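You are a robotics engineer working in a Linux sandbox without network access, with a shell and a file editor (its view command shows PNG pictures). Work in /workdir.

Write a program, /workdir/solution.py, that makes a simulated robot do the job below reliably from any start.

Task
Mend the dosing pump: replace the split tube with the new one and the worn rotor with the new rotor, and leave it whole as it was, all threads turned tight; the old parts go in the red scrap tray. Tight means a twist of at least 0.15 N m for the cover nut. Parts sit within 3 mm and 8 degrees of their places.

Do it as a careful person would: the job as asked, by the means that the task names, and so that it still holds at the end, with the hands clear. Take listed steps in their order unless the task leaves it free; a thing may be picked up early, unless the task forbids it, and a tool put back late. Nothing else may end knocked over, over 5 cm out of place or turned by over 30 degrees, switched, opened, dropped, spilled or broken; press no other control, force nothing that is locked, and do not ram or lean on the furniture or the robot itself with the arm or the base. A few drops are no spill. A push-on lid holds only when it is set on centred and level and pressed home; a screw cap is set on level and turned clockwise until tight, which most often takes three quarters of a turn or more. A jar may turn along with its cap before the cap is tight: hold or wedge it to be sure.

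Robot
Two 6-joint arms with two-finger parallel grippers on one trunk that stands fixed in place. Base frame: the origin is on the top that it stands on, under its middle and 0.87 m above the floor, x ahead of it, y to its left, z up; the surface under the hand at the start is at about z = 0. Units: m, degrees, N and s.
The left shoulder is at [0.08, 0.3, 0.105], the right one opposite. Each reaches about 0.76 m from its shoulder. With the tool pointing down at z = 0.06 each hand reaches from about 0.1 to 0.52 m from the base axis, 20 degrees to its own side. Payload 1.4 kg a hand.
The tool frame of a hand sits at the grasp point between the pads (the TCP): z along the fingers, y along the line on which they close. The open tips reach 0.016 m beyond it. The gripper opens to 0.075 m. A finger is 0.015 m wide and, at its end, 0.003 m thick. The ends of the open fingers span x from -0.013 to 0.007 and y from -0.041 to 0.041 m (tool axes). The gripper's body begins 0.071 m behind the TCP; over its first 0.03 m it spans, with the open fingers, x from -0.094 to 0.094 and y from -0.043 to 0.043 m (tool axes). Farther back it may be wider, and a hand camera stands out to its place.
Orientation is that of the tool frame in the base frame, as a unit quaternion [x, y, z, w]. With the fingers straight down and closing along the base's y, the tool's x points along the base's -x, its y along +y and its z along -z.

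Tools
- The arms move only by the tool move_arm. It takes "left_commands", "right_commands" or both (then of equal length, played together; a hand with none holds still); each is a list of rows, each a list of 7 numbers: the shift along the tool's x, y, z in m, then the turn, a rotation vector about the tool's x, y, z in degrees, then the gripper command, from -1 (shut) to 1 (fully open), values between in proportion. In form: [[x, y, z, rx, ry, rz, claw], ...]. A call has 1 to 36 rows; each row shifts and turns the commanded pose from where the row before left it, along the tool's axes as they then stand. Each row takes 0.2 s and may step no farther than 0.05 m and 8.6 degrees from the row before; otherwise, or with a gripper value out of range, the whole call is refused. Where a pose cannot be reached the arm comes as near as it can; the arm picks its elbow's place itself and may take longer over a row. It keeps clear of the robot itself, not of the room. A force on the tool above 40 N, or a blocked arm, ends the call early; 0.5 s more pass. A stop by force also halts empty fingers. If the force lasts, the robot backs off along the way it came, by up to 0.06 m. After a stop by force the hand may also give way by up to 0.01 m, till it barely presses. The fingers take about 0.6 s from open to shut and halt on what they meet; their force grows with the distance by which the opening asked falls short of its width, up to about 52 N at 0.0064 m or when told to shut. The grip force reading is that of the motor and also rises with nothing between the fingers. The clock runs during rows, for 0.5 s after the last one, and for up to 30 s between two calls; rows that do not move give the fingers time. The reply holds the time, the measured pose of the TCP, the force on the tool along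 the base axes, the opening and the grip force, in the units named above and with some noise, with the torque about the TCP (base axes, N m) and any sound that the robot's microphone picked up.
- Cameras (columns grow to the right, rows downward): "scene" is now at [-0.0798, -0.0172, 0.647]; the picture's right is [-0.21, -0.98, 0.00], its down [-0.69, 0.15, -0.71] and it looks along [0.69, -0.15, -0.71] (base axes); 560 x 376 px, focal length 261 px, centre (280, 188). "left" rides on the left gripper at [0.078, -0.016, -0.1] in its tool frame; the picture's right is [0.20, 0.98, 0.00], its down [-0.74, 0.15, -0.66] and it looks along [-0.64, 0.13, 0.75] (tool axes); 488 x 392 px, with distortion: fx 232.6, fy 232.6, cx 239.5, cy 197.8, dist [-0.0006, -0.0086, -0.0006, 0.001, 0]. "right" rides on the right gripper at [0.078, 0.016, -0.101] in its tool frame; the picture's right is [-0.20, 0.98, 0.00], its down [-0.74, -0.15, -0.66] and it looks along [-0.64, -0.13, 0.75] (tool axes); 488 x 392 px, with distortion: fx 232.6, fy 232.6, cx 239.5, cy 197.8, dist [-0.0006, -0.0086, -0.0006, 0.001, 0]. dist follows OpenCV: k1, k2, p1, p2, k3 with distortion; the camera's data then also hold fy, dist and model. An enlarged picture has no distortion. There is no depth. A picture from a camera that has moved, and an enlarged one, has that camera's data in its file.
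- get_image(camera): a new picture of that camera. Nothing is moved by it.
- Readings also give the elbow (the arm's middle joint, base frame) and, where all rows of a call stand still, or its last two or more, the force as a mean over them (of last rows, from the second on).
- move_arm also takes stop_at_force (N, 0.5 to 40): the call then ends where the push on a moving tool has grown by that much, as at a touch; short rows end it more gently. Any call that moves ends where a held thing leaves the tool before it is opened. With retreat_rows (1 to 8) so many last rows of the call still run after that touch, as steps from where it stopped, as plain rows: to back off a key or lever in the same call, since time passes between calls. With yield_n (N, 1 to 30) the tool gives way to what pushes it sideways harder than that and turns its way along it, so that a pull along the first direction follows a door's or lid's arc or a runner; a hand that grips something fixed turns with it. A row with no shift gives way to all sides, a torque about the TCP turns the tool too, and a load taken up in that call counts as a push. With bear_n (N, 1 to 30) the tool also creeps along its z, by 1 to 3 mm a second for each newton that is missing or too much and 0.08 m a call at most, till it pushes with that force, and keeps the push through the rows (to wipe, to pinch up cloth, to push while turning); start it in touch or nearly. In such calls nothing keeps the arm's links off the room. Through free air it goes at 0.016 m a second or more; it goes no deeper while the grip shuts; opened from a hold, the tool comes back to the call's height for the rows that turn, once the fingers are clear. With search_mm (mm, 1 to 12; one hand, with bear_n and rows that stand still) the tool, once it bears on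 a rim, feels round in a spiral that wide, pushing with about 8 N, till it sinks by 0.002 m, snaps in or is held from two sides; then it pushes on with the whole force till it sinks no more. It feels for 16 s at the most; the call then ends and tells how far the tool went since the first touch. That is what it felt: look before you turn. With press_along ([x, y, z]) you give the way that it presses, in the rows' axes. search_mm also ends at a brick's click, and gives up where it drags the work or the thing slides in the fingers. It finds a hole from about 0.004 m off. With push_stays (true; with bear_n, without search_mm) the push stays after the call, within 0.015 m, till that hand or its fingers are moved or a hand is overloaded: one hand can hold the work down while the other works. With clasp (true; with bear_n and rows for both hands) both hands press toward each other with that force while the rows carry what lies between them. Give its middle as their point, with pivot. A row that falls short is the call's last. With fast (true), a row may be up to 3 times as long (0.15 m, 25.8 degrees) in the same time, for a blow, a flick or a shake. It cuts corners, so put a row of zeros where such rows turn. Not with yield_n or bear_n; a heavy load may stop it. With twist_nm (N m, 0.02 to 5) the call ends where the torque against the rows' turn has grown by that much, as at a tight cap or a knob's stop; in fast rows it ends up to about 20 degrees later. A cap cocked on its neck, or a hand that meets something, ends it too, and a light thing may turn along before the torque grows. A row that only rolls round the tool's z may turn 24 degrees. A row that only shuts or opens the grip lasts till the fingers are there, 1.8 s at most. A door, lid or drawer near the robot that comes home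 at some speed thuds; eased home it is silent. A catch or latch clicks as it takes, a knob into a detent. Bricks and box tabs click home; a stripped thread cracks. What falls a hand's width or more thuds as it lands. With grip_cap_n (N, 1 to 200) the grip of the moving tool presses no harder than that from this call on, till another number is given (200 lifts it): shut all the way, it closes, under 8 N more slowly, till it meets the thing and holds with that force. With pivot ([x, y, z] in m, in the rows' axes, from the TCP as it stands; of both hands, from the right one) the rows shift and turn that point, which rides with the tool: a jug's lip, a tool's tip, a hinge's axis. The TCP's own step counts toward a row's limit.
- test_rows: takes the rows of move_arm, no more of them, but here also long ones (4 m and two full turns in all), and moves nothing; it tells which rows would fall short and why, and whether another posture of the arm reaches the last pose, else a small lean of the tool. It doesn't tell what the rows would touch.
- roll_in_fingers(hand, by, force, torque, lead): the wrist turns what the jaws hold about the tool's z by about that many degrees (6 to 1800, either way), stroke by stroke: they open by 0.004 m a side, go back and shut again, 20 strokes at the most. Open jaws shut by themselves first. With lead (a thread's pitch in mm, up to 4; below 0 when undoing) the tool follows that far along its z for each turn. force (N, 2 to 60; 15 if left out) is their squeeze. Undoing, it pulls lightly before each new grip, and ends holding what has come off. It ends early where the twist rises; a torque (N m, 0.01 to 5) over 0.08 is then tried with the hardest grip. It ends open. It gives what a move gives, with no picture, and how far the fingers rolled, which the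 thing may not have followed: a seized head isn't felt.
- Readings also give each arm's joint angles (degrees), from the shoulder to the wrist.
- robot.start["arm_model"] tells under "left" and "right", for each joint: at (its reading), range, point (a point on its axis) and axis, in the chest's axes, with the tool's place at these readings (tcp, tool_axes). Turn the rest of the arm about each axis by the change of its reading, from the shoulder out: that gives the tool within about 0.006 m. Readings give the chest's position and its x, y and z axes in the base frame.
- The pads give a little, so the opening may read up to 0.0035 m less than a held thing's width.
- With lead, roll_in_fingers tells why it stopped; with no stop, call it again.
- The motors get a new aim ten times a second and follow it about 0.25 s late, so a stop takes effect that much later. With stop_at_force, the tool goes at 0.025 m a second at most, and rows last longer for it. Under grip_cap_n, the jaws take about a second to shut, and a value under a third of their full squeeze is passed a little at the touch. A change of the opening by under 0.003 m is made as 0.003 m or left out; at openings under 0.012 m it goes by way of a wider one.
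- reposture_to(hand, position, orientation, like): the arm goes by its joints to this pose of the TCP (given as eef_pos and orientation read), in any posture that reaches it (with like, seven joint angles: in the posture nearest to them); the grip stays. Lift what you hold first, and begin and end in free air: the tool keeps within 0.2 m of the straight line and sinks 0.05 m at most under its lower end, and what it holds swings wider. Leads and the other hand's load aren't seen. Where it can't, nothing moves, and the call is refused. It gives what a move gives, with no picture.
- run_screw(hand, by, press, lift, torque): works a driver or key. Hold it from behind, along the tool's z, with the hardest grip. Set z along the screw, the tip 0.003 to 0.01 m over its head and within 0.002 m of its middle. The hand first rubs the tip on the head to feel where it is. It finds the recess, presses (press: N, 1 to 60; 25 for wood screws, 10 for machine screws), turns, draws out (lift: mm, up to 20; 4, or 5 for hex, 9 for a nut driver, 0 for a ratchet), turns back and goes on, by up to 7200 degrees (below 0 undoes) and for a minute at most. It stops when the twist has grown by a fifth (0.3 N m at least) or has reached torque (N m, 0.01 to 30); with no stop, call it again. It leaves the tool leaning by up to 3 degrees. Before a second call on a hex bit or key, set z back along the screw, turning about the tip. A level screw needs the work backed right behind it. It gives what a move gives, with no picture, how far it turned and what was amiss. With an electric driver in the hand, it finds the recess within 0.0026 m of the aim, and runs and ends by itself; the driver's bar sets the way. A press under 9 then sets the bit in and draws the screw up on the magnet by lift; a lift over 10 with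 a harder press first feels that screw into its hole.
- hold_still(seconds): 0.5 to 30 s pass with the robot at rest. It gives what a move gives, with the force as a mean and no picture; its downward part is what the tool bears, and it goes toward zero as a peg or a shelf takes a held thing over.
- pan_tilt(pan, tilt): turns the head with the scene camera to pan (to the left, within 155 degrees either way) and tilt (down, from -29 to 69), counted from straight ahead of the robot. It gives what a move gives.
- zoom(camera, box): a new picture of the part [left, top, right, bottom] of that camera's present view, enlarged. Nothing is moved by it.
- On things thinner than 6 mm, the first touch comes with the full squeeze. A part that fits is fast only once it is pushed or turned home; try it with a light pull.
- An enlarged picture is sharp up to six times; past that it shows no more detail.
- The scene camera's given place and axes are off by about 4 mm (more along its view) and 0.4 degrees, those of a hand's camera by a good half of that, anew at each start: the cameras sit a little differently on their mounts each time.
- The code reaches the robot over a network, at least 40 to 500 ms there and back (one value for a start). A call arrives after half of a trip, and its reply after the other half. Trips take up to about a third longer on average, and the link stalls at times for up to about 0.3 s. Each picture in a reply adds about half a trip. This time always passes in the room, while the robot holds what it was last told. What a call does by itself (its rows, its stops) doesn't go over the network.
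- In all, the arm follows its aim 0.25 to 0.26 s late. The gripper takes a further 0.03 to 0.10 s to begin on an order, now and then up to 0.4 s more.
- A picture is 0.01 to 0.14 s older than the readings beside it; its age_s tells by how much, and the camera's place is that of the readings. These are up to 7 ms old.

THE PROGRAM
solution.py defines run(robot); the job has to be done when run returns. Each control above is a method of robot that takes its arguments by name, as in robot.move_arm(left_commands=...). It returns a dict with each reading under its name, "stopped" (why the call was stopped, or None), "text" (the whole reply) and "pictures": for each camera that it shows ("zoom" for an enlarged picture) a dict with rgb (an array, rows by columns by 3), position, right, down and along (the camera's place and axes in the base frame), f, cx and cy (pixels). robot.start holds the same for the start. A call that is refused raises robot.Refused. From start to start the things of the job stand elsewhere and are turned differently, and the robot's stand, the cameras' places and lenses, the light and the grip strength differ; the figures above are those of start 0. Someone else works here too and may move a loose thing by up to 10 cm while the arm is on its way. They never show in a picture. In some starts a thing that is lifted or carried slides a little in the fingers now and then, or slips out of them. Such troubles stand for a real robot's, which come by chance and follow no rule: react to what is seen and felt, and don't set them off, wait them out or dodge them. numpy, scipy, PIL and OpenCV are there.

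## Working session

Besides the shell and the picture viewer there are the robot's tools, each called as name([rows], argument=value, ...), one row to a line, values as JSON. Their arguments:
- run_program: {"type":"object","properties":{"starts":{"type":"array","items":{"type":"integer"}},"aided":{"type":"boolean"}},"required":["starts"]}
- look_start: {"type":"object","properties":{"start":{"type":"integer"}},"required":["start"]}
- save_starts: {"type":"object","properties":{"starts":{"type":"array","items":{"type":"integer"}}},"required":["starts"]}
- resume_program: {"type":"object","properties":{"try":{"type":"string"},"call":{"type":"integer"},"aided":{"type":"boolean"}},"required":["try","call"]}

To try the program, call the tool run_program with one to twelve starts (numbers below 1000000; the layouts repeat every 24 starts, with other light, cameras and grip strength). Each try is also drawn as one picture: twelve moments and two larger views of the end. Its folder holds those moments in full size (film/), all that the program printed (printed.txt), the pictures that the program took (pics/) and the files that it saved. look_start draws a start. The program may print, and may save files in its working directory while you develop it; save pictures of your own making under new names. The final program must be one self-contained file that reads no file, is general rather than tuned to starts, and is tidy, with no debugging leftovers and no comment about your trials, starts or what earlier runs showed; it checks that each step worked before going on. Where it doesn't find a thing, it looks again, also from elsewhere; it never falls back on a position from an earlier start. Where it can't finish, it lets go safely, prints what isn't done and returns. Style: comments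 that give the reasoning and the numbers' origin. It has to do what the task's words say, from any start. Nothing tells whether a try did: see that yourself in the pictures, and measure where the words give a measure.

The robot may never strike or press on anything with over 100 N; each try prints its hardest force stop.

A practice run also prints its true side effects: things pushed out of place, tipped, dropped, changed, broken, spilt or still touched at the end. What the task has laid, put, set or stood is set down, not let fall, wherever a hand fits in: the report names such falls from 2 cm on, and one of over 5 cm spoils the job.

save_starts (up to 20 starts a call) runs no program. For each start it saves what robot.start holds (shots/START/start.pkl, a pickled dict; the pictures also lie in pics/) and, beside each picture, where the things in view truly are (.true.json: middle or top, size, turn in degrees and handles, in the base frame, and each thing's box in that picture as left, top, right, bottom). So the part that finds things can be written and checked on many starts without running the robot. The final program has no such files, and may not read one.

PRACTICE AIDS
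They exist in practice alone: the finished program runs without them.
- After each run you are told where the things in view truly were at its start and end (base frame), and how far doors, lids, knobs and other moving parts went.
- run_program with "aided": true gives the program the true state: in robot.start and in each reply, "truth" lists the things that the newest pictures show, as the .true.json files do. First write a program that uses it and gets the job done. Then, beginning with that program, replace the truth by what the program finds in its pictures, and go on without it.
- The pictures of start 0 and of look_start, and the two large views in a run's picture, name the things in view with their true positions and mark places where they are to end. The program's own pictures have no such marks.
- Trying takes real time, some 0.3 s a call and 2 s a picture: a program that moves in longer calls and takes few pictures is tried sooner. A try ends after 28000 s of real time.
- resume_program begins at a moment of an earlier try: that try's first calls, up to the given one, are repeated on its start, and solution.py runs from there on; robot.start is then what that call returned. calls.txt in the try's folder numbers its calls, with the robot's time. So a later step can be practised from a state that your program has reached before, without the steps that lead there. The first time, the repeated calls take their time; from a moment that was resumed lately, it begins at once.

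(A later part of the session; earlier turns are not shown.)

```bash
cd /workdir && cat src/f_things.py && cat tools/off.py
```

```text
# ----------------------------------------------------------------------------------------------
# The things of the job, and how they are found on the bench.
# ----------------------------------------------------------------------------------------------

class Thing:
    """What is known of a thing: its looks, how to hold it, where it belongs and where it is.

    paint and bulk: the colour that gives it away, and the most that a patch of it measures across.
    period: the turn after which it looks the same. rolls: the turns about x in which it can lie.
    holds: each pinch that the hand may take it by, with its width between the fingers (mm).
    gates: heights above its seat at which it is lined up before it enters a narrower gap, each with
    the shift along y at which it goes in best (mm).
    """

    def __init__(self, name, solids, paint, bulk, period=360, rolls=(0,), holds=(), seat=DECK, gates=()):
        self.name, self.solids, self.paint, self.bulk, self.period = name, solids, paint, bulk, period
        self.rolls, self.holds, self.seat, self.gates = rolls, holds, seat, np.array(gates) * MM
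        self.points = corners(solids)
        self.middle = (self.points.min(0) + self.points.max(0)) / 2
        self.hull = Solid('', self.points / MM)
        self.place = None

    def body(self):
        return moved(self.place, self.points)

    def centre(self):
        return moved(self.place, self.middle)

    def touches(self, place, points, margin):
        """Whether any of these points comes within a margin of the thing at that place."""
        points = moved(inverse(place), points)
        return self.hull.gap(points).min() < margin and any(solid.gap(points).min() < margin for solid in self.solids)

    def lying(self, attitude):
        """The pose that is turned like this one, with its middle over the origin and its lowest point level with it."""
        turned = pose(attitude[:3, :3])
        return shift(*-moved(turned, self.middle)[:2], -moved(turned, self.points)[:, 2].min()) @ turned


# The stretch of bench that the arms reach, seen from above in cells of 2.5 mm.
CELL = 0.0025
BENCH = np.stack(np.meshgrid(np.arange(0.08, 0.64, CELL), np.arange(-0.48, 0.48, CELL), indexing='ij'), -1)
OVERVIEW = [(x, y, 0) for x, y in product(BENCH[[0, -1], 0, 0], BENCH[0, [0, -1], 1])]


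def from_above(picture, height):
    """The colour of each cell of the bench, true for what is at that height, and whether it is in view."""
    seen = moved(inverse(picture.camera), np.dstack([BENCH, np.full(BENCH.shape[:2], height)]))
    flat = picture.pixels(seen)
    return picture.colours(flat), np.all((flat > 0) & (flat < picture.size), axis=2) & (seen[..., 2] > 0)


def bare_bench(picture):
    """Cells in easy reach that are even in colour, and not the dark board that carries the robot."""
    rgb, shown = from_above(picture, 0)
    logs = np.log(cv2.medianBlur(rgb.astype(np.uint8), 5).astype(np.float32) + 8)
    even = cv2.morphologyEx(logs, cv2.MORPH_GRADIENT, np.ones((3, 3), np.uint8)).max(2) < 0.15
    even &= shown & (np.abs(BENCH[..., 1]) < 0.36) & (BENCH[..., 0] < 0.62)
    light = logs.max(2)
    return np.uint8(even & (light > np.median(light[even & (BENCH[..., 0] > 0.25)]) - 0.4))


def covered(picture, points, margin):
    """The cells of the bench that lie behind these points in a picture, or within a margin of that."""
    eye = picture.camera[:3, 3]
    behind = eye + (points - eye) * eye[2] / (eye[2] - points[:, 2:])
    cells = np.zeros(BENCH.shape[:2], np.uint8)
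    cv2.fillConvexPoly(cells, cv2.convexHull(np.int32((behind[:, 1::-1] - BENCH[0, 0, ::-1]) / CELL)), 1)
    return cv2.dilate(cells, np.ones((3, 3), np.uint8), iterations=int(margin / CELL))


def coloured(picture, thing):
    """How much each cell looks like a patch of the thing's paint."""
    rgb, shown = from_above(picture, thing.middle[2])
    tone, like = shade(thing.paint, cv2.GaussianBlur(rgb, (0, 0), 0.6))
    side = int(thing.bulk / CELL) | 1
    return like * shown * ramp(tone - cv2.morphologyEx(tone, cv2.MORPH_OPEN, np.ones((side, side), np.uint8)), 0.1, 0.3)


def changed(picture, before, thing):
    """How much each cell differs from an earlier picture, apart from the exposure."""
    now, then = (np.log(cv2.GaussianBlur(from_above(one, thing.middle[2])[0], (0, 0), 0.6) + 8)
                 for one in (picture, before))
    return ramp(np.abs(now - then - np.median(now - then, (0, 1))).max(2), 0.12, 0.25)


def likely_places(picture, patch, paint, thing, solids, rolls):
    """The spots where a patch has the shape of the thing's parts in that paint, the best first.

    Gives for each its score and, for each roll, the poses that would explain it.
    """
    half = int(np.linalg.norm(thing.points - thing.middle, axis=1).max() / CELL) + 6
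    middle = np.array([*BENCH.mean((0, 1)), thing.middle[2]])
    cells = middle + CELL * np.array(list(product(range(-half, half + 1), range(-half, half + 1), [0])))
    rays = unit(moved(inverse(picture.camera), cells))
    kinds = [(roll, yaw) for roll in rolls for yaw in range(0, max(thing.period, 180 * (roll % 180 > 0)), 10)]
    poses = [shift(z=0.002) @ thing.lying(turn('z', yaw) @ turn('x', roll)) for roll, yaw in kinds]
    overlap = []
    for place in poses:
        paints = first_hit([(solids, inverse(picture.camera) @ shift(*middle[:2]) @ place)], rays)[0]
        paints = paints.reshape(2 * half + 1, -1)
        shape = np.float32(np.char.startswith(paints, paint) & (paints != ''))
        near = cv2.dilate(np.float32(paints != ''), np.ones((9, 9)))
        both, found = (cv2.filter2D(np.float32(patch), -1, mask, borderType=cv2.BORDER_CONSTANT)
                       for mask in (shape, near))
        overlap.append(both / (shape.sum() + found - both + 1))
    overlap = np.array(overlap)
    if thing.place is not None:  # what was moved or has fallen is seldom more than 20 cm from where it was
        overlap /= 1 + (np.linalg.norm(BENCH - thing.centre()[:2], axis=2) / 0.2) ** 4
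    for _ in range(4):
        spot = BENCH[np.unravel_index(overlap.argmax(), overlap.shape)[1:]]
        close = np.linalg.norm(BENCH - spot, axis=2) < 0.6 * half * CELL
        scores, spots = overlap[:, close].max(1), BENCH[close][overlap[:, close].argmax(1)]
        if scores.max() < 0.08:
            return
        groups = [[k for k in np.argsort(-scores) if kinds[k][0] == roll] for roll in rolls]
        yield scores.max(), [[shift(*spots[k]) @ poses[k] for k in group if scores[k] > 0.8 * scores[group[0]]]
                             for group in groups]
        overlap[:, close] = 0


def best_fit(picture, solids, guesses, spread):
    """The best fit from any of these guesses. What the fingers hide for the most part counts less."""
    best = (None, 0.0)
    for guess in guesses:
        place, share = fit(picture, solids, guess, reach=0.015, spread=spread)
        rays = unit(moved(inverse(picture.camera) @ place, corners(solids)[::5]))
        share *= ramp(np.mean(first_hit(picture.blind, rays)[0] == ''), 0.3, 0.7)
        best = max(best, (place, share), key=lambda one: one[1])
        if best[1] > 0.75:
            break
    return best


def identify(picture, thing, solids, groups, pump):
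    """The pose among groups of guesses that explains a close picture best, and its share.

    Lying flat on the bench counts a little more than the same share in a pose with more freedom. Given
    the pump's place, the thing may also lean on something or lie on the pump, nearer along the same ray.
    """
    flat, loose = (0.2, 0.2, 10, 15, 15, 1), (10, 10, 10, 15, 15, 8)
    results = [(*best_fit(picture, solids, guesses, flat), 0.04) for guesses in groups]
    if pump is not None:
        middle = moved(groups[0][0], thing.middle)
        ray = picture.camera[:3, 3] - middle
        for level in (0, 0.05, 0.08):  # the bench, the pump's deck and wall, its cover
            raised = shift(*ray * level / ray[2])
            if level == 0 or np.linalg.norm((moved(raised, middle) - pump[:3, 3])[:2]) < 0.09:
                results += [(*best_fit(picture, solids, [raised @ guess for guess in guesses], loose), 0)
                            for guesses in groups]
    say('  shares', [round(r[1], 2) for r in results])
    place, share, _ = max(results, key=lambda one: one[1] + one[2])
    if 0 < share < CLEAR and tilt(place) > 8:  # a round knob shows how its thing leans, but not how it is turned
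        turned = [place @ turn('z', yaw) for yaw in range(0, thing.period, 15)]
        return max((place, share), best_fit(picture, solids, turned, loose), key=lambda one: one[1])
    return place, share
"""offline Job from a checkpoint"""
import sys,glob,pickle,json; sys.path.insert(0,'/workdir/tools')
for f in sorted(glob.glob('/workdir/src/[a-z]_*.py')): exec(compile(open(f).read(),f,'exec'))
np.set_printoptions(precision=3,suppress=True,linewidth=200)
def say(*a): pass
def trace(*a): pass
def truth(n): return ''
def six(T): return np.r_[T[:3,3]*1000,np.degrees(Rotation.from_matrix(T[:3,:3]).as_rotvec())].round(1)
class Fake:
    Refused=Exception
def job(run,k):
    r,s=run.split('_'); d=f'/workdir/runs/{int(r):03d}_start{s}'; S=pickle.load(open(f'{d}/state{k}.pkl','rb'))
    R=Fake(); st=dict(S['start']); st['pictures']={k:{a:(b if a!='rgb' else np.zeros(b,np.uint8)) for a,b in v.items()} for k,v in st['pictures'].items()}; R.start=st
    J=Job(R); by={t.name:t for t in (J.pump,J.tray,*J.parts)}
    for n,p in S['things'].items(): by[n].place=p
    J.fitted={by[n]:s for n,s in S['fitted'].items()}
    for a in J.arms: a.__dict__.update(S['arms'][a.name])
    J.head.wide.camera=S['head']; J.park=lambda arm:None; J.dir=d; J.S=S
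    return J
def picture(path):
    j=json.load(open(path.replace('.png','.json'))); j['rgb']=cv2.imread(path)[...,::-1]; return j
```

View /workdir/runs/045_start376/film.png

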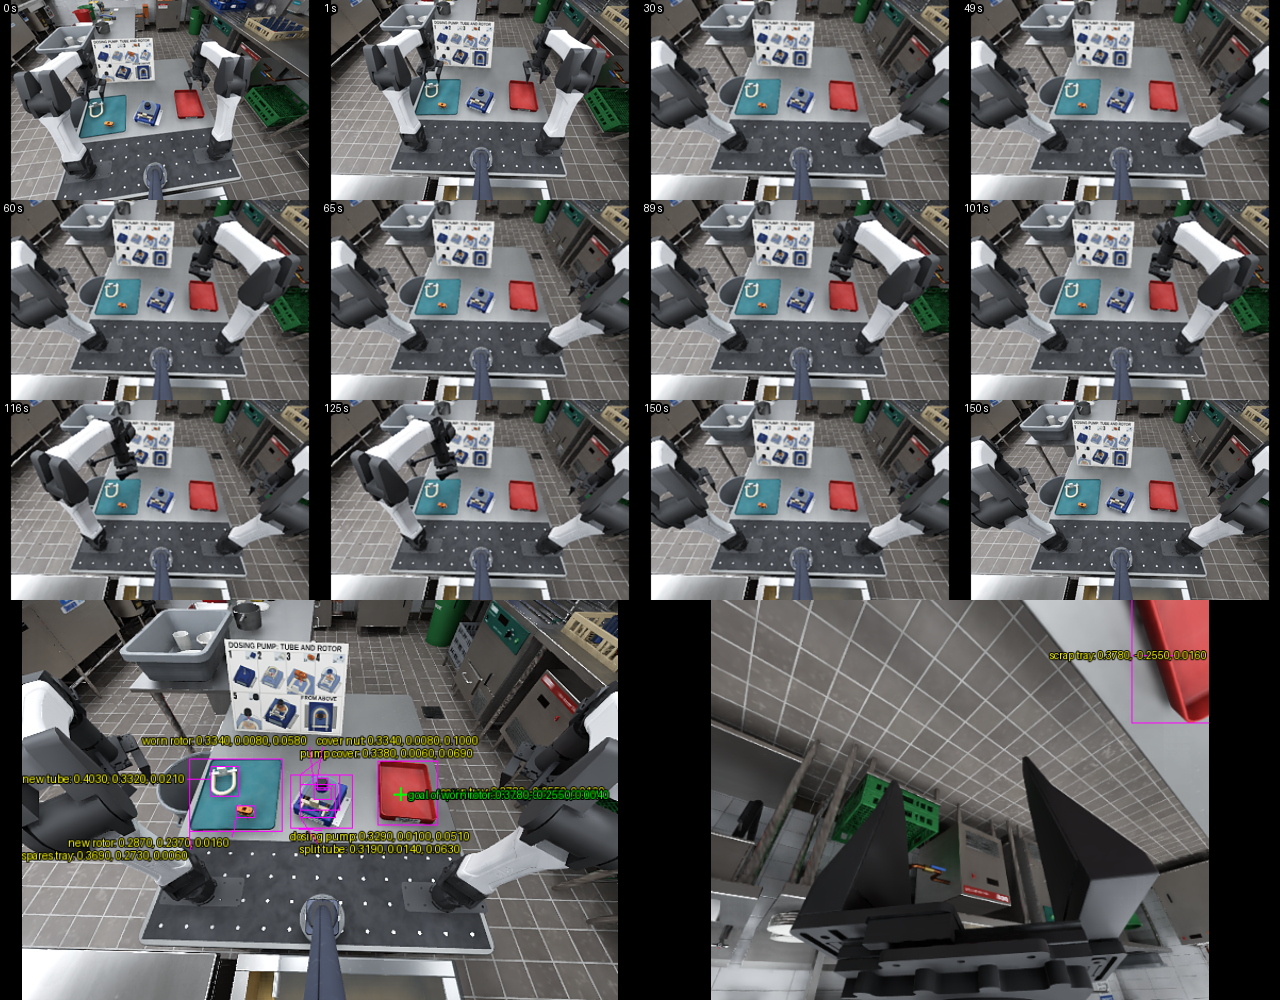

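```bash
cd /workdir && sed -n 1,330p src/g_job.py
```

```text
# ----------------------------------------------------------------------------------------------
# The job.
# ----------------------------------------------------------------------------------------------

class Missed(Exception):
    """A step went wrong in a way that a fresh look at that thing, if one is named, and a new try can mend."""

    def __init__(self, thing=None):
        super().__init__()
        self.thing = thing


PINCH = 0.008  # the pads hold a thing this far beyond the TCP
NUT_PINCH = (0, 0, 11)  # mm, high enough for the fingertips to clear the cover's knob
NUT_WIDTH = 0.029
OFF_NUT = 0.044  # an opening that passes round the nut, and the 38 mm knob below it
STUD_TOP = 0.102  # as in the pump's model
ABOVE_ALL = 0.12  # the whole pump is 0.109 high
BETWEEN_ARMS = np.array([0.25, 0.0])  # both hands reach here with little lean
LEANS = (0, 6, 12, 18, 24, 30, -8, -16)  # the farther out, the more the wrist needs the hand to lean
STEEP_LEANS = (-24, -32, 34, 38, 42, 46)  # these give too flat a view to fit a part, but will do to fetch it
# Points along the edges of the fingers, which open 10 mm to either side of what they take.
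TIPS = np.vstack([np.linspace(*np.split(wedge.points, 2), 5).reshape(-1, 3) for wedge in fingers(0.02, '')[1:]])
TIPPED = 60  # a thing that is tilted less than this can be taken and put down as if it stood
# The reading of the twist includes about 0.1 N m of the wrist's friction, so this leaves twice the
# 0.15 N m that are asked for. From 0.65 N m on the whole pump would turn on the bench.
TIGHT = 0.45
Stroke = namedtuple('Stroke', 'lean first last')  # the hand's lean on the nut, and its headings in the pump's frame


def pinch(point, facing, roll=0):
    """A point of a thing (mm), with the y axis along which the fingers close on it."""
    return shift(*np.array(point) * MM) @ turn('x', roll) @ turn('z', facing)


def grasp_of(thing, hold, lean, attitude=np.eye(4)):
    """The hand's pose in the frame of a thing that lies in this attitude; the tips stay 4 mm off the ground."""
    up = attitude[2, :3]
    if tilt(attitude) > TIPPED:
        lean += heading((up @ hold[:3, 2], -up @ hold[:3, 0]))
    grasp = hold @ turn('y', -lean) @ DOWN @ shift(z=-PINCH)
    return shift(*up * max(0.0, 0.004 + (thing.points @ up).min() - (moved(grasp, TIPS) @ up).min())) @ grasp


# The tube has 1 mm of play. It passes the top of the wall, 13 mm up, held back from it, and then
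# slides down against the wall to pass the ribs behind its bar, 8 mm up.
BY_TAB = dict(gates=((19, -1.3), (10, 0.2)),
              holds=[(pinch((0, -51.5, 27), facing), 26 if facing % 180 else 11) for facing in (0, 180, 90, 270)])
# The shaft's square begins 22 mm up. A rotor that has fallen over is taken by its ends or its faces.
BY_HUB = dict(period=180, rolls=(0, 90, -90, 180), gates=((27, 0),),
              holds=[(pinch((0, 0, 17), facing), 51 if facing % 180 else 20) for facing in (0, 180, 90, 270)]
              + [(pinch((0, 0, 12), facing, 90), 24) for facing in (0, 180)])
# The cover's hole meets the stud 28 mm up, and its skirt the wall 13 mm up.
BY_KNOB = dict(gates=((34, 0), (18, 0)),
               holds=[(pinch((0, 0, 41.5), 90 + turned), 38) for turned in sorted(range(-160, 181, 20), key=abs)])
# The nut meets the stud 11 mm up.
BY_RIM = dict(period=10, rolls=(0, 90, -90, 180), seat=NUT_SEAT, gates=((17, 0),),
              holds=[(pinch(NUT_PINCH, facing), 29) for facing in range(0, 360, 18)]
              + [(pinch((0, 0, 9), facing, 90), 18) for facing in (0, 180)])


class Job:
    """What is known of the bench, and the steps of the job."""

    def __init__(self, robot):
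        self.robot = robot
        self.head = Eye(robot, 'scene')
        self.right, self.left = self.arms = Arm(robot, 'right'), Arm(robot, 'left')
        self.pump = Thing('dosing pump', PUMP, 'blue', 0.25)
        self.tray = Thing('scrap tray', TRAY, 'red', 0.3, period=180)
        self.new_tube = Thing('new tube', NEW_TUBE, 'pale', 0.04, **BY_TAB)
        self.old_tube = Thing('split tube', OLD_TUBE, 'brown', 0.04, **BY_TAB)
        self.new_rotor = Thing('new rotor', NEW_ROTOR, 'orange', 0.07, **BY_HUB)
        self.old_rotor = Thing('worn rotor', OLD_ROTOR, 'black', 0.07, **BY_HUB)
        self.cover = Thing('pump cover', COVER, 'blue', 0.06, **BY_KNOB)
        self.nut = Thing('cover nut', NUT, 'black', 0.05, **BY_RIM)
        self.parts = (self.new_tube, self.old_tube, self.new_rotor, self.old_rotor, self.cover, self.nut)
        # The parts that are on the pump, each with its pose in the pump's frame.
        self.fitted = {thing: thing.seat for thing in (self.old_tube, self.old_rotor, self.cover, self.nut)}
        self.ready = set()  # the arms that have had their first look at the pump
        self.before = self.latest = None  # the head's first and last picture of the whole bench
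        self.shunned = []  # poses of a hand at which its arm was blocked

    # Looking ----------------------------------------------------------------------------------

    def assembly(self, but=None):
        return PUMP + [solid for thing, seat in self.fitted.items() if thing is not but
                       for solid in placed(thing.solids, seat)]

    def holder(self, thing):
        return next((arm for arm in self.arms if arm.load is thing), None)

    def where(self, thing):
        arm = self.holder(thing)
        if arm:
            return arm.hand @ arm.hold
        return self.pump.place @ self.fitted[thing] if thing in self.fitted else thing.place

    def loose(self, *but):
        """The things that lie on the bench, as far as they have been found."""
        return [thing for thing in (self.pump, self.tray, *self.parts)
                if thing.place is not None and thing not in (*self.fitted, *but) and not self.holder(thing)]

    def around(self, thing, place):
        """The other things that can hide or hinder one at a place; the tray's model is solid up to its rim."""
        return [other for other in (*self.loose(thing), *self.fitted)
                if other is not thing and not (other is self.tray and self.in_tray(thing, place))]

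    def in_tray(self, thing, place):
        return np.all(np.abs(moved(inverse(self.tray.place) @ place, thing.points)[:, :2]) < TRAY_FLOOR + 0.01)

    def park(self, arm):
        """Beside the bench, out of the head's view and of the other arm's way."""
        facing = 40 * np.sign(arm.foot[1])
        rest = hand_at(arm.foot * (1, 1, 0) + moved(turn('z', facing), (0.26, 0, 0.16)), facing, 12)
        if apart(arm.hand, rest)[0] > 0.03:
            arm.travel(rest, ABOVE_ALL)

    def overview(self):
        """The whole bench with the arms out of the way. A load isn't taken aside for it; then the last one serves."""
        if not any(arm.load for arm in self.arms):
            for arm in self.arms:
                self.park(arm)
            self.latest = self.head.photo(OVERVIEW, 0.03)
        return self.latest

    def astray(self, thing):
        """Whether a thing that is looked for may have fallen, and lie anyhow."""
        return thing in self.parts and thing.place is not None

    def on_seat(self, eye, thing):
        """What is lost over the pump mostly slides down onto its seat, or nearly: its pose and share there."""
        within = inverse(self.pump.place) @ thing.place
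        if np.hypot(*within[:2, 3]) > 0.03:
            return None, 0.0
        guess = self.pump.place @ thing.seat @ shift(z=0.003) @ turn('z', heading(within[:3, 0]))
        close = eye.photo(moved(guess, thing.points), 0.03)
        place, share = fit(close, thing.solids, guess, [(self.assembly(), self.pump.place)], 0.012, (9, 9, 9, 9, 9, 1))
        trace('seat', close, thing.solids, place, [], thing.name, share, six(inverse(guess) @ place), truth(thing.name))
        return place, share

    def search(self, eye, thing):
        """Look over the whole bench for a thing, then closely at each likely spot: its pose and share."""
        solids, astray = self.assembly() if thing is self.pump else thing.solids, self.astray(thing)
        rolls = thing.rolls if astray else (0,)
        overview = eye.photo(OVERVIEW, 0.03)
        spots = list(likely_places(overview, coloured(overview, thing), thing.paint, thing, solids, rolls))
        if astray and eye is self.head:
            spots += likely_places(overview, changed(overview, self.before, thing), '', thing, solids, rolls)
        # Old and new parts have the same shape, so a fit right where another part lies is taken for that one.
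        taken = [other.centre() for other in self.loose(thing, self.tray, self.pump) if astray]
        best = self.on_seat(eye, thing) if astray else (None, 0.0)
        for _, groups in sorted(spots, key=lambda one: -one[0]):
            if best[1] > CLEAR:
                break
            close = eye.photo(moved(groups[0][0], thing.points), 0.03)
            place, share = identify(close, thing, solids, groups, self.pump.place if astray else None)
            trace('search', close, solids, groups[0][0] if place is None else place, [], thing.name, _, [len(g) for g in groups], share, '' if place is None else (moved(place, thing.middle).round(3).tolist(), round(heading(place[:3, 0])), round(tilt(place))), truth(thing.name))
            if share > best[1] and all(np.linalg.norm(moved(place, thing.middle) - other) > 0.015 for other in taken):
                best = (place, share)
        return best

    def find(self, thing):
        """Search with the head, then with each hand from its side of the bench, to see behind things.

        With all the poses open to a fallen thing, the pump's edges can pass for it; so that needs a clear fit.
        """
        best = (None, SEEN)
        for eye in (self.head, *self.arms):
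            for arm in self.arms:
                self.park(arm)
            if eye in self.arms:
                side = np.sign(eye.foot[1])
                eye.travel(eye.aloft(hand_at((0.38, 0.22 * side, 0), -75 * side), 0.17), ABOVE_ALL)
            best = max(best, self.search(eye, thing), key=lambda one: one[1])
            if best[1] > (CLEAR if self.astray(thing) else SEEN):
                break
        if best[0] is None:
            raise Trouble('the %s is not to be found' % thing.name)
        thing.place = best[0]

    def sight_pump(self, arm, reach=0.004):
        """Learn from the pump where the hand truly is."""
        place, share = arm.look(self.assembly(), self.pump.place, arm.carried(), reach, (6, 6, 6, 15, 15, 15))
        say('pump', share, six(inverse(self.pump.place) @ place))
        if share < SEEN:
            raise Missed(self.pump)
        arm.is_at(self.pump.place @ inverse(place) @ arm.hand)

    def sight(self, arm, thing, reach=0.004):
        """Renew where a thing is for this hand."""
        if thing in self.fitted:
            return self.sight_pump(arm, reach)
        others = arm.carried() + [(other.solids, self.where(other)) for other in self.around(thing, thing.place)]
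        place, share = arm.look(thing.solids, thing.place, others, reach, (2, 2, 8, 15, 15, 6))
        say('sight', thing.name, share, six(inverse(thing.place) @ place))
        if share < SEEN:
            raise Missed(thing)
        thing.place = place

    def sight_load(self, arm):
        """Renew how the thing sits in the fingers, as it may have slid."""
        self.check_load(arm)
        guess = arm.hand @ arm.hold
        place, share = arm.look(arm.load.solids, guess, [(self.assembly(), self.pump.place)], 0.004, (1, 1, 1, 2, 2, 2))
        say('load', arm.load.name, share, six(inverse(guess) @ place))
        if share > SEEN - 0.05:  # the fingers' shadow dulls some edges; without a fit, the last one stands
            arm.hold = inverse(arm.hand) @ place

    def check_seated(self, arm, thing):
        """Look at a fitted part by itself. If it isn't home, note how it sits and have the step done again."""
        self.sight_pump(arm)
        home, others = self.where(thing), [(self.assembly(thing), self.pump.place)]
        place, share = arm.look(thing.solids, home, others, 0.004, (0.5, 0.5, 2, 2, 2, 4))
        say('seated', thing.name, share, six(inverse(self.where(thing)) @ place), truth(thing.name), truth('dosing pump'))
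        if share < SEEN:
            raise Missed()
        distance, angle = apart(home @ shift(*thing.middle), place @ shift(*thing.middle))
        if distance > 0.003 or angle > 6:  # the job allows 3 mm and 8 degrees
            self.fitted[thing] = inverse(self.pump.place) @ place
            raise Missed()

    def get_ready(self, arm):
        """Clear the way for an arm; the first time, it also checks its camera and its readings."""
        self.park(self.left if arm is self.right else self.right)
        if arm in self.ready:
            return
        axis = self.pump.place[:3, 3]
        for aside in (0, 35, -35):
            arm.travel(arm.aloft(hand_at(axis, arm.bearing(axis) + aside), 0.14), 0.135)
            if arm.calibrate():
                break
        self.sight_pump(arm, 0.03)
        self.ready.add(arm)

    # Planning ---------------------------------------------------------------------------------

    def attitude(self, thing):
        """How a thing is to be put down: upright, unless it is tipped over."""
        place = self.where(thing)
        return place if tilt(place) > TIPPED else turn('z', heading(place[:3, 0]))

    def free_spots(self, thing, near, attitude):
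        """Places on the bare bench with room for a thing, turned any way about z, the best first."""
        overview = self.overview()
        bare = bare_bench(overview)
        if thing in self.loose():
            bare |= covered(overview, thing.body(), 0.012)
        for other in self.loose(thing):
            bare &= 1 - covered(overview, other.body() * (1, 1, 0), 0)
        free = cv2.distanceTransform(np.pad(bare, 1), cv2.DIST_L2, 5)[1:-1, 1:-1] * CELL
        way = np.linalg.norm(BENCH - near[:2], axis=2)
        spots = []
        for turned in range(-150, 181, 30):
            lying = thing.lying(turn('z', turned) @ attitude)
            shape = np.zeros((61, 61), np.uint8)
            cv2.fillConvexPoly(shape, cv2.convexHull(np.int32(moved(lying, thing.points)[:, 1::-1] / CELL + 30.5)), 1)
            room = cv2.erode(free, shape)
            # 3 cm all round is plenty, and wider stretches are better kept for what comes later.
            cost = np.maximum(6 * (0.03 - room), 0.7 * (room - 0.03)) + abs(turned) / 3000 + way / 3
            cost[room < 0.008] = np.inf
            for _ in range(12):
                if np.isfinite(cost.min()):
                    spot = BENCH[np.unravel_index(cost.argmin(), cost.shape)]
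                    spots.append((cost.min(), shift(*spot) @ lying))
                    cost[np.linalg.norm(BENCH - spot, axis=2) < 0.04] = np.inf
        return [spot for _, spot in sorted(spots, key=lambda one: one[0])]

    def scrap_spots(self, thing):
        """Places on the scrap tray's floor, which is 4 mm up, those with most room round them first."""
        others = [moved(inverse(self.tray.place), other.body())[:, :2]
                  for other in self.loose(thing, self.tray, self.pump)]
        spots, lying = [], thing.lying(self.attitude(thing))
        for x, y, yaw in product((-0.03, 0, 0.03), np.arange(-0.075, 0.076, 0.015), range(0, 360, 30)):
            spot = shift(x, y, 0.004) @ turn('z', yaw) @ lying
            rim = cv2.convexHull(moved(spot, thing.points)[:, :2].astype(np.float32))
            room = (TRAY_FLOOR - np.abs(rim[:, 0])).min()
            for point in np.vstack([*others, (1, 1)])[::15]:
                room = min(room, -cv2.pointPolygonTest(rim, tuple(map(float, point)), True))
            # The rotor goes first, and to one end, which leaves room for the tube.
            if room > 0.006 and (thing is self.old_tube or abs(y) > 0.055):
                spots.append((room, self.tray.place @ spot))
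        return [spot for _, spot in sorted(spots, key=lambda one: -one[0])]

    def seats(self, thing):
        return [self.pump.place @ thing.seat @ turn('z', yaw) for yaw in range(0, 360, thing.period)]

    def headroom(self, place):
        """How far a thing has to go straight up from a place: off the stud, or over the tray's rim."""
        if np.linalg.norm((place - self.pump.place)[:2, 3]) < 0.02:
            return max(STUD_TOP + 0.006 - place[2, 3], 0.01)
        return 0.045

    def serves(self, thing, place, arm, grasp, width):
        """Whether an arm can take or leave a thing there with that grasp, and touch nothing else."""
        hand = place @ grasp
        body, tips = moved(hand, BULK), moved(hand, TIPS + np.sign(TIPS) * (0, width / 2, 0))
        points = moved(place, thing.points)
        # The hand keeps off the bench and the arms' feet.
        if body[:, 2].min() < min(0, points[:, 2].min()) + 0.008:
            return False
        if any(np.linalg.norm((body - one.foot)[:, :2], axis=1).min() < 0.075 for one in self.arms):
            return False
        # The leaflet stands behind everything else, 0.56 m ahead or more, and leans back by 0.55 in 1.
        if (body[:, 0] - 0.55 * body[:, 2]).max() > max(0.56, points[:, 0].max()):
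            return False
        # Leaning sideways by over 37 degrees, the lower finger would meet the bench first.
        if abs(hand[2, 1]) > 0.6 or any(np.all(np.less(apart(hand, other), (0.03, 10))) for other in self.shunned):
            return False
        if any(other.touches(self.where(other), body, 0.008) or other.touches(self.where(other), tips, MM)
               for other in self.around(thing, place)) or self.tray.touches(self.tray.place, body, 0.008):
            return False
        return arm.spare(hand, shift(z=self.headroom(place)) @ hand) > 4

    def grasps(self, thing, attitude, places, leans):
        """Each arm, grasp and width that serve at one of some places: the nearer arm and the least lean first.

        Of equal ones, those come last that leave the wrist under 10 degrees of roll, which its skew may use up.
        """
        ways = []
        for arm, lean in product(sorted(self.arms, key=lambda arm: np.linalg.norm(places[0][:3, 3] - arm.foot)), leans):
            equal = [(arm, grasp_of(thing, hold, lean, attitude), width * MM) for hold, width in thing.holds]
            equal = [way for way in equal if any(self.serves(thing, place, *way) for place in places)]
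            ways += sorted(equal, key=lambda way: arm.solve(places[0] @ way[1])[1][5] < 10)
        return ways

    def plan(self, thing, ways, goals):
        """The first of these ways that serves at a goal too, and that goal; None if there is none."""
```

```bash
cd /workdir && cat src/d_fit.py src/c_models.py
```

```text
# ----------------------------------------------------------------------------------------------
# Fitting a thing's outline to a picture.
# ----------------------------------------------------------------------------------------------

# Each paint has a tone, made of the logarithms of red, green and blue, that is higher in it than in
# whatever it may lie on, and the two values between which a colour comes to count as that paint.
# Differences of logarithms are ratios, which hold in shade and under any exposure.
PAINTS = {'blue': (lambda r, g, b: b - g, 0.2, 0.45),
          'orange': (lambda r, g, b: g - b, 0.25, 0.45),
          'brown': (lambda r, g, b: g - b, 0.1, 0.25),
          'red': (lambda r, g, b: r - g, 0.6, 0.9),
          'pale': (lambda r, g, b: np.minimum(r, g), 3.9, 4.5),
          'black': (lambda r, g, b: -np.maximum(np.maximum(r, g), b), -4.95, -4.55)}
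# The share of a model's outline that lies on edges stays under 0.45 where the thing isn't. Where it
# is, shadows and the models' own errors leave 0.6 to 0.95.
SEEN, CLEAR = 0.5, 0.68


def ramp(value, zero, one):
    return np.clip((value - zero) / (one - zero), 0, 1)


def shade(paint, rgb):
    """A paint's tone in these colours, and from 0 to 1 how much they look like it."""
    formula, zero, one = PAINTS[paint]
    tone = formula(*np.moveaxis(np.log(rgb + 8), -1, 0))
    return tone, ramp(tone, zero, one)


class Picture:
    """An undistorted picture with its camera's place (x right, y down, z along the view)."""

    def __init__(self, data):
        self.rgb = np.asarray(data['rgb'], np.float32)
        self.f = float(data['f'])
        self.centre = np.array([data['cx'], data['cy']], float)
        self.size = np.array(self.rgb.shape[1::-1])
        u, _, vt = np.linalg.svd(np.array([data['right'], data['down'], data['along']], float).T)
        self.camera = pose(u @ vt, data['position'])
        self.blind = []  # what rides with the camera and covers part of its view

    def pixels(self, seen):
        return self.f * seen[..., :2] / np.maximum(seen[..., 2:], 0.005) + self.centre

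    def rays(self, pixels):
        flat = (np.asarray(pixels, float) - self.centre) / self.f
        return unit(np.concatenate([flat, np.ones_like(flat[..., :1])], -1))

    def colours(self, pixels):
        at = (pixels - 0.5).astype(np.float32)
        return cv2.remap(self.rgb, at[..., 0], at[..., 1], cv2.INTER_LINEAR, borderMode=cv2.BORDER_REPLICATE)

    def seen(self, things):
        """(solids, pose) pairs of the base frame as the camera has them, with what rides on it."""
        return [(solids, inverse(self.camera) @ place) for solids, place in things] + self.blind


def first_hit(things, rays):
    """Paint and distance of what each ray meets first among (solids, pose in the camera) pairs."""
    paint = np.full(len(rays), '', dtype='U12')
    depth = np.full(len(rays), np.inf)
    for solids, place in things:
        eye, turned = inverse(place)[:3, 3], rays @ place[:3, :3]
        for solid in solids:
            which, far = solid.entry(eye, turned)
            nearer = far < depth[which]
            depth[which[nearer]], paint[which[nearer]] = far[nearer], solid.paint
    return paint, depth


def outline(picture, solids, place, others=(), spacing=4.0):
    """Points of a thing at which the picture must show a paint end: their normals and that paint."""
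    points, normals, paints = [np.zeros((0, 3))], [np.zeros((0, 2))], []
    for solid in solids:
        seen = moved(place, solid.points)
        if solid.paint == 'hidden' or seen[:, 2].min() < 0.01:
            continue
        flat = picture.pixels(seen)
        ring = cv2.convexHull(flat.astype(np.float32), returnPoints=False)[:, 0]
        ahead = np.roll(ring, -1)
        sides = flat[ahead] - flat[ring]
        length = np.linalg.norm(sides, axis=1)
        ends = np.cumsum(length)
        along = np.arange(spacing / 2, ends[-1], spacing)
        side = np.searchsorted(ends, along)
        share = (1 - (ends[side] - along) / length[side])[:, None]
        points.append(solid.points[ring[side]] * (1 - share) + solid.points[ahead[side]] * share)
        normals.append(unit(sides[side, ::-1] * (1, -1)))
        paints += [solid.paint] * len(side)
    points, normals, paints = np.vstack(points), np.vstack(normals), np.array(paints, dtype='U12')
    flat = picture.pixels(moved(place, points))
    keep = np.all((flat > 4) & (flat < picture.size - 4), axis=1)
    points, normals, paints, flat = points[keep], normals[keep], paints[keep], flat[keep]
    met, depth = first_hit([(solids, place), *others], picture.rays(np.vstack([flat - 1.5 * normals,
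                                                                             flat + 1.5 * normals])))
    inside, beyond = met[:len(flat)], met[len(flat):]
    in_front = depth[len(flat):] > np.linalg.norm(moved(place, points), axis=1) - 2 * MM
    keep = (inside == paints) & (beyond != paints) & (beyond != 'hidden') & in_front
    return points[keep], normals[keep], paints[keep]


def edge_scores(picture, flat, normals, paints, reach):
    """For each whole pixel along each normal: how well a step there fits the paint, and where it is."""
    gap = 3  # blur spreads a step over up to three pixels either way
    steps = np.arange(-reach - gap, reach + gap + 1)
    along = normals[:, None, ::-1] * (1, -1)
    line = flat[:, None] + steps[None, :, None] * normals[:, None]
    rgb = sum(picture.colours(line + k * along) for k in (-1, 0, 1)) / 3
    slope = np.linalg.norm(gaussian_filter1d(rgb, 0.9, axis=1, order=1, mode='nearest'), axis=2)
    fits = np.full((len(flat), 2 * reach + 1), 0.6, np.float32)  # an edge of no known colour counts less
    for paint in set(paints) & set(PAINTS):
        rows = paints == paint
        tone, like = shade(paint, rgb[rows])
        fits[rows] = like[:, :-2 * gap] * ramp(tone[:, :-2 * gap] - tone[:, 2 * gap:], 0.05, 0.3)
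    before, here, after = slope[:, gap - 1:-gap - 1], slope[:, gap:-gap], slope[:, gap + 1:-gap + 1]
    peak = (here >= before) & (here > after)
    fine = 0.5 * (before - after) / np.minimum(before + after - 2 * here, -1e-6)
    return np.where(peak, fits * here / (here + 8), 0), np.clip(fine, -0.5, 0.5) + steps[gap:-gap]


def match(picture, solids, place, others, reach, plain=True):
    """The outline's points, their normals, and the pixel and weight of the best step near each."""
    points, normals, paints = outline(picture, solids, place, others)
    if len(points) == 0:
        return points, normals, normals, np.zeros(0)
    flat = picture.pixels(moved(place, points))
    score, offset = edge_scores(picture, flat, normals, paints, reach)
    best = np.argmax(score * np.exp(-0.5 * (offset / reach) ** 2), axis=1)
    rows = np.arange(len(points))
    weight = ramp(score[rows, best], 0.06, 0.35) * (plain | np.isin(paints, list(PAINTS)))
    return points, normals, flat + offset[rows, best, None] * normals, weight


def residuals(picture, place, points, normals, found):
    """Pixels from each point to its edge, and how they change as the thing turns and shifts."""
    seen = moved(place, points)
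    miss = np.sum((found - picture.pixels(seen)) * normals, axis=1)
    push = np.c_[normals, -np.sum(normals * seen[:, :2], axis=1) / seen[:, 2]] * picture.f / seen[:, 2:]
    push = push @ place[:3, :3]
    return miss, np.c_[np.cross(points, push), push]


def vote(picture, solids, place, others, reach, spins=(0,), nearer=(0,)):
    """Slide the outline within reach to where most of it meets fitting edges: that share and pose."""
    points, normals, paints = outline(picture, solids, place, others, spacing=6.0)
    if len(points) < 10:
        return 0.0, place
    seen = moved(place, points)
    flat, middle = picture.pixels(seen), seen.mean(0)
    span = reach * picture.f / middle[2]
    wide = int(1.7 * span) + 1
    score = edge_scores(picture, flat, normals, paints, wide)[0]
    score = gaussian_filter1d(np.minimum(score, 0.5), max(1.0, span / 16), axis=1)
    slides = np.array(list(product(np.linspace(-span, span, 25), repeat=2)))
    across = slides @ normals.T + wide + 0.5
    best = (0.0, place)
    for spin, closer in product(spins, nearer):
        about = pose(Rotation.from_rotvec(np.radians(spin) * unit(middle)).as_matrix(), closer * unit(middle))
        start = np.sum((picture.pixels(moved(about, seen)) - flat) * normals, axis=1)
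        votes = score[np.arange(len(flat)), np.clip((start + across).astype(int), 0, 2 * wide)].mean(1)
        if votes.max() > best[0]:
            best = (votes.max(), shift(*slides[votes.argmax()] * middle[2] / picture.f) @ about @ place)
    return best


def snap(picture, solids, place, guess, others, reach, prior, plain=True):
    """Pull the outline onto the edges within a reach that shrinks to four pixels or 1 mm, the models' own error."""
    pixels = picture.f / np.linalg.norm(place[:3, 3])
    span, least, share, settled = reach * pixels, max(4.0, MM * pixels), 0.0, 0
    while settled < 2:
        span = max(least, span)
        points, normals, found, weight = match(picture, solids, place, others, int(span), plain)
        if weight.sum() < 8:
            return place, 0.0
        for _ in range(5):
            back = inverse(place) @ guess
            miss, slopes = residuals(picture, place, points, normals, found)
            scale = span / 4
            trust = slopes.T * (weight / (1 + (miss / scale) ** 2) ** 2 / (2 * scale) ** 2)
            pull = trust @ miss + prior @ np.r_[Rotation.from_matrix(back[:3, :3]).as_rotvec(), back[:3, 3]]
            step = np.linalg.solve(prior + trust @ slopes, pull)
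            place = place @ pose(Rotation.from_rotvec(step[:3]).as_matrix(), step[3:])
        share = float(np.mean((np.abs(miss) < 0.375 * least) * ramp(weight, 0, 0.5)))
        settled += span == least
        span *= 0.65
    return place, share


def fit(picture, solids, guess, others=(), reach=0.012, spread=(6, 6, 6, 15, 15, 15)):
    """Refine a thing's pose from a picture, looking for edges within reach; others may cover it.

    spread tells how far the guess may be off (degrees about, and mm along, the base's axes).
    Returns the pose and the share of its outline that lies on edges.
    """
    axes = np.kron(np.eye(2), guess[:3, :3])
    prior = axes.T @ np.diag(1 / np.r_[np.radians(spread[:3]), np.array(spread[3:]) * MM] ** 2) @ axes
    place = guess = inverse(picture.camera) @ guess
    others, steps = picture.seen(others), np.linspace(-1, 1, 5)
    while reach > 4 * MM:
        place = vote(picture, solids, place, others, reach, steps * min(6, 300 * reach), steps * reach / 2)[1]
        reach *= 0.4
    # Plain edges run side by side a few millimetres apart and can catch the wrong line, while those
    # of a known colour can't. So try with and without them, and start afresh while that still gains.
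    best = snap(picture, solids, place, guess, others, 3 * MM, prior)
    for wide in (10 * MM, 6 * MM, 8 * MM):
        rough = snap(picture, solids, best[0], guess, others, wide, prior, plain=False)[0]
        again = snap(picture, solids, rough, guess, others, 3 * MM, prior)
        gain = again[1] - best[1]
        best = max(best, again, key=lambda result: result[1])
        if gain < 0.02 and best[1] > 0.7:
            break
    return rigid(picture.camera @ best[0]), best[1]


class Eye:
    """A camera that takes enlarged pictures of places in the base frame."""

    def __init__(self, robot, name):
        self.robot, self.name = robot, name
        self.wide = Picture(robot.start['pictures'][name])

    def camera(self):
        return self.wide.camera

    def photo(self, points, margin):
        seen = moved(inverse(self.camera()), points)
        flat = self.wide.pixels(seen)
        pad = self.wide.f * margin / np.median(np.linalg.norm(seen, axis=1))
        low = np.clip(flat.min(0) - pad, 0, self.wide.size - 40)
        high = np.clip(flat.max(0) + pad, low + 40, self.wide.size)
        reply = self.robot.zoom(camera=self.name, box=[int(v) for v in (*low, *high)])
        picture = Picture(reply['pictures']['zoom'])
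        picture.camera = self.camera()
        return picture


# ----------------------------------------------------------------------------------------------
# The pump and its parts, with sizes measured from close pictures. All of them have their origin
# at the bottom of the pump's axis; x runs along the tube's bar and y from the bar to the bend.
# Paints named in PAINTS are told by their colour, 'hidden' only covers up what lies behind it,
# and any other paint shows as an edge of whatever colour.
# ----------------------------------------------------------------------------------------------

def housing():
    # The body's lower edge is lost in its own shadow, and a label breaks up its front.
    solids = [slab('blue', (-60, 60), (-76, 64), (8, 46), 6, 6), slab('hidden', (-60, 60), (-76, 64), (4, 14), 6, 0),
              block('hidden', (-41, 41), (-76.3, -75), (10, 36)), block('plate', (-82, 82), (-57.4, 49.2), (0, 4.5))]
    solids += [disc('bolt', x, y, 4.1, (8.2, 8.5)) for x, y in product((-71, 71), (-48, 38))]
    cuts = list(zip(horseshoe(40.6, -45, 10), horseshoe(46.7, -45, 10)))
    for near, far in zip(cuts, cuts[1:]):
        for paint, heights in (('blue', (45, 58.9)), ('crest', (58.9, 59))):
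            solids.append(Solid(paint, [(x, y, z) for (x, y), z in product(near + far, heights)]))
    for x, y in (((45, 49), (-63, -46)), ((-49, -45), (-63, -46)), ((-18, 18), (-62, -58.2))):
        solids += [block('blue', x, y, (45, 53.6)), block('crest', x, y, (53.6, 53.7))]
    # The shaft mirrors the body; only its shoulder and the thread on top of it are bright.
    shoulder = [(x * r, y * r, z) for x, y, (r, z) in product((-1, 1), (-1, 1), ((5.45, 65.5), (3.5, 68)))]
    return solids + [block('blue', (-5.45, 5.45), (-5.45, 5.45), (45, 65.5)), Solid('pale', shoulder),
                     disc('hidden', 0, 0, 3, (68, 89)), disc('pale', 0, 0, 3, (89, 101.5), 1)]


def cassette(hose):
    """The tube on its bar, with a tab to hold it by and two barbs."""
    path = [(x, y, 6) for x, y in [(33.5, -48), *horseshoe(33.5, -6, 15), (-33.5, -48)]]
    solids = [slab('pale', (-44, 44), (-57, -46), (0, 14), 1.5, 1.5),
              slab('pale', (-13, 13), (-57, -46), (10, 36), 2, 2), *pipe(hose, path, [6] * len(path))]
    for x, (ys, radii) in product((-33.5, 33.5), (((-74, -68), (3, 4.6)), ((-68, -62), (3.4, 4.6)),
                                                  ((-62, -54), (3.4, 3.4)))):
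        solids += pipe('pale', [(x, y, 7) for y in ys], radii)
    return solids


def rotor(paint, rollers):
    """Two plates on a hub with a square hole, and a roller between them at either end."""
    solids = [slab(paint, (-25, 25), (-10, 10), (14, 24), 8, 0.9), slab(paint, (-25, 25), (-10, 10), (0, 3), 8, 0.9),
              block(paint, (-7.6, 7.6), (-10, 10), (1, 20)), block('hole', (-6, 6), (-6, 6), (-0.05, 0.1)),
              block('hole', (-6, 6), (-6, 6), (23.9, 24.05))]
    for x in (-17, 17):
        solids += [disc('pin', x, 0, 2.5, (23.7, 24.1)), disc(rollers, x, 0, 9, (3, 14))]
    return solids


def hood():
    """The clear cover with its blue knob; of the skirt only the two ends show as edges."""
    return [Solid('glass', [(x, y, z) for (x, y), z in product(horseshoe(51, -42, 6), (28, 31))]),
            block('glass', (48, 51), (-42, -32), (0, 29)), block('glass', (-51, -48), (-42, -32), (0, 29)),
            disc('blue', 0, 0, 19, (31, 45), 0.5), disc('hole', 0, 0, 3.6, (44.7, 45.05))]


def fingers(width, paint):
    """Both fingers in the tool frame, as two wedges each, and the gripper's body behind them."""
    solids = [block('hidden', (-30, 6), (-90, 90), (-80, -37))]
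    for side in (1, -1):
        cuts = [[(x, side * (width / MM / 2 + y), z) for x in xs for y in (0, thick)]
                for xs, thick, z in (((-5.1, 6.7), 2.9, 14.8), ((-26.2, 6.5), 7.7, -12.1), ((-42, 6.8), 24.6, -53.7))]
        solids += [Solid(paint, cuts[0] + cuts[1]), Solid(paint, cuts[1] + cuts[2])]
    return solids


PUMP = housing()
NEW_TUBE, OLD_TUBE = cassette('pale'), cassette('brown')
NEW_ROTOR, OLD_ROTOR = rotor('orange', 'pale'), rotor('worn', 'black')
COVER = hood()
NUT = [Solid('black', corners([disc('', 0, 0, 14.7, (0, 15), 0.5), disc('', 0, 0, 13, (17, 17.95))]) / MM),
       disc('black top', 0, 0, 13, (17.9, 18)), disc('hole', 0, 0, 3.4, (-0.05, 0.1))]
TRAY = [Solid('red', corners([slab('', (-80, 80), (-108.5, 108.5), (28, 32), 13, 1.5),
                              slab('', (-77, 77), (-106.5, 106.5), (0, 4), 6, 1.5)]) / MM)]
TRAY_FLOOR = np.array([0.075, 0.104])  # half its length and width
DECK = shift(z=0.046)
NUT_SEAT = shift(z=0.091)
```

```bash
cd /workdir && python3 -c "
import cv2,glob,numpy as np
fs=sorted(glob.glob('runs/045_start376/pics/*_zoom.png'))
ims=[]
for f in fs:
    im=cv2.imread(f); s=min(250/im.shape[1],200/im.shape[0]); im=cv2.resize(im,None,fx=s,fy=s,interpolation=cv2.INTER_AREA)
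    c=np.zeros((200,250,3),np.uint8); c[:im.shape[0],:im.shape[1]]=im; cv2.putText(c,f.split('/')[-1][:3],(3,14),0,0.5,(0,255,255),1); ims.append(c)
while len(ims)%6: ims.append(np.zeros((200,250,3),np.uint8))
cv2.imwrite('/tmp/m376.png',np.vstack([np.hstack(ims[i:i+6]) for i in range(0,len(ims),6)]))
"; sed -n 330,777p src/g_job.py | grep -n "def survey" -A32
```

```text
361:    def survey(self):
362-        """Aim the head at the middle of the bench and find what lies there."""
363-        toward = np.array([*BENCH.mean((0, 1)), 0]) - self.head.camera()[:3, 3]
364-        self.robot.pan_tilt(pan=heading(toward), tilt=heading((np.hypot(*toward[:2]), -toward[2])))
365-        self.head.wide = Picture(self.robot.get_image(camera='scene')['pictures']['scene'])
366-        for thing in (self.pump, self.tray, self.new_tube, self.new_rotor):
367-            self.find(thing)
368-        self.before = self.overview()
369-
370-    def set_upright(self, thing):
371-        """Roll a thing that has fallen over by leaning the hand one way to take it and the other to leave it.
372-
373-        The hand's body allows 66 degrees, and the thing drops the rest of a quarter turn by itself.
374-        """
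375-        place = self.where(thing)
376-        if tilt(place) > TIPPED:
377-            rolled = min((place @ turn('x', roll) for roll in (66, -66)), key=tilt)
378-            self.move(thing, lambda: self.free_spots(thing, moved(place, thing.middle), rolled), self.set_down,
379-                      (0, 12, -12, 24, 30, 36, 42, -24, -28, -32))
380-            raise Missed(thing)
381-
382-    def lay_by(self, thing):
383-        """The handiest place for what comes off the pump is 18 cm beside it, toward the arm that works there."""
384-        beside = self.pump.place[:3, 3] + (0, np.copysign(0.18, self.turner().foot[1]), 0)
385-        self.move(thing, lambda: self.free_spots(thing, beside, self.attitude(thing)), self.set_down)
386-
387-    def take_off(self, thing):
388-        if thing is self.nut and thing in self.fitted:
389-            self.unscrew(self.turner())
390-        self.set_upright(thing)
391-        self.lay_by(thing)
392-
393-    def scrap(self, thing):
```

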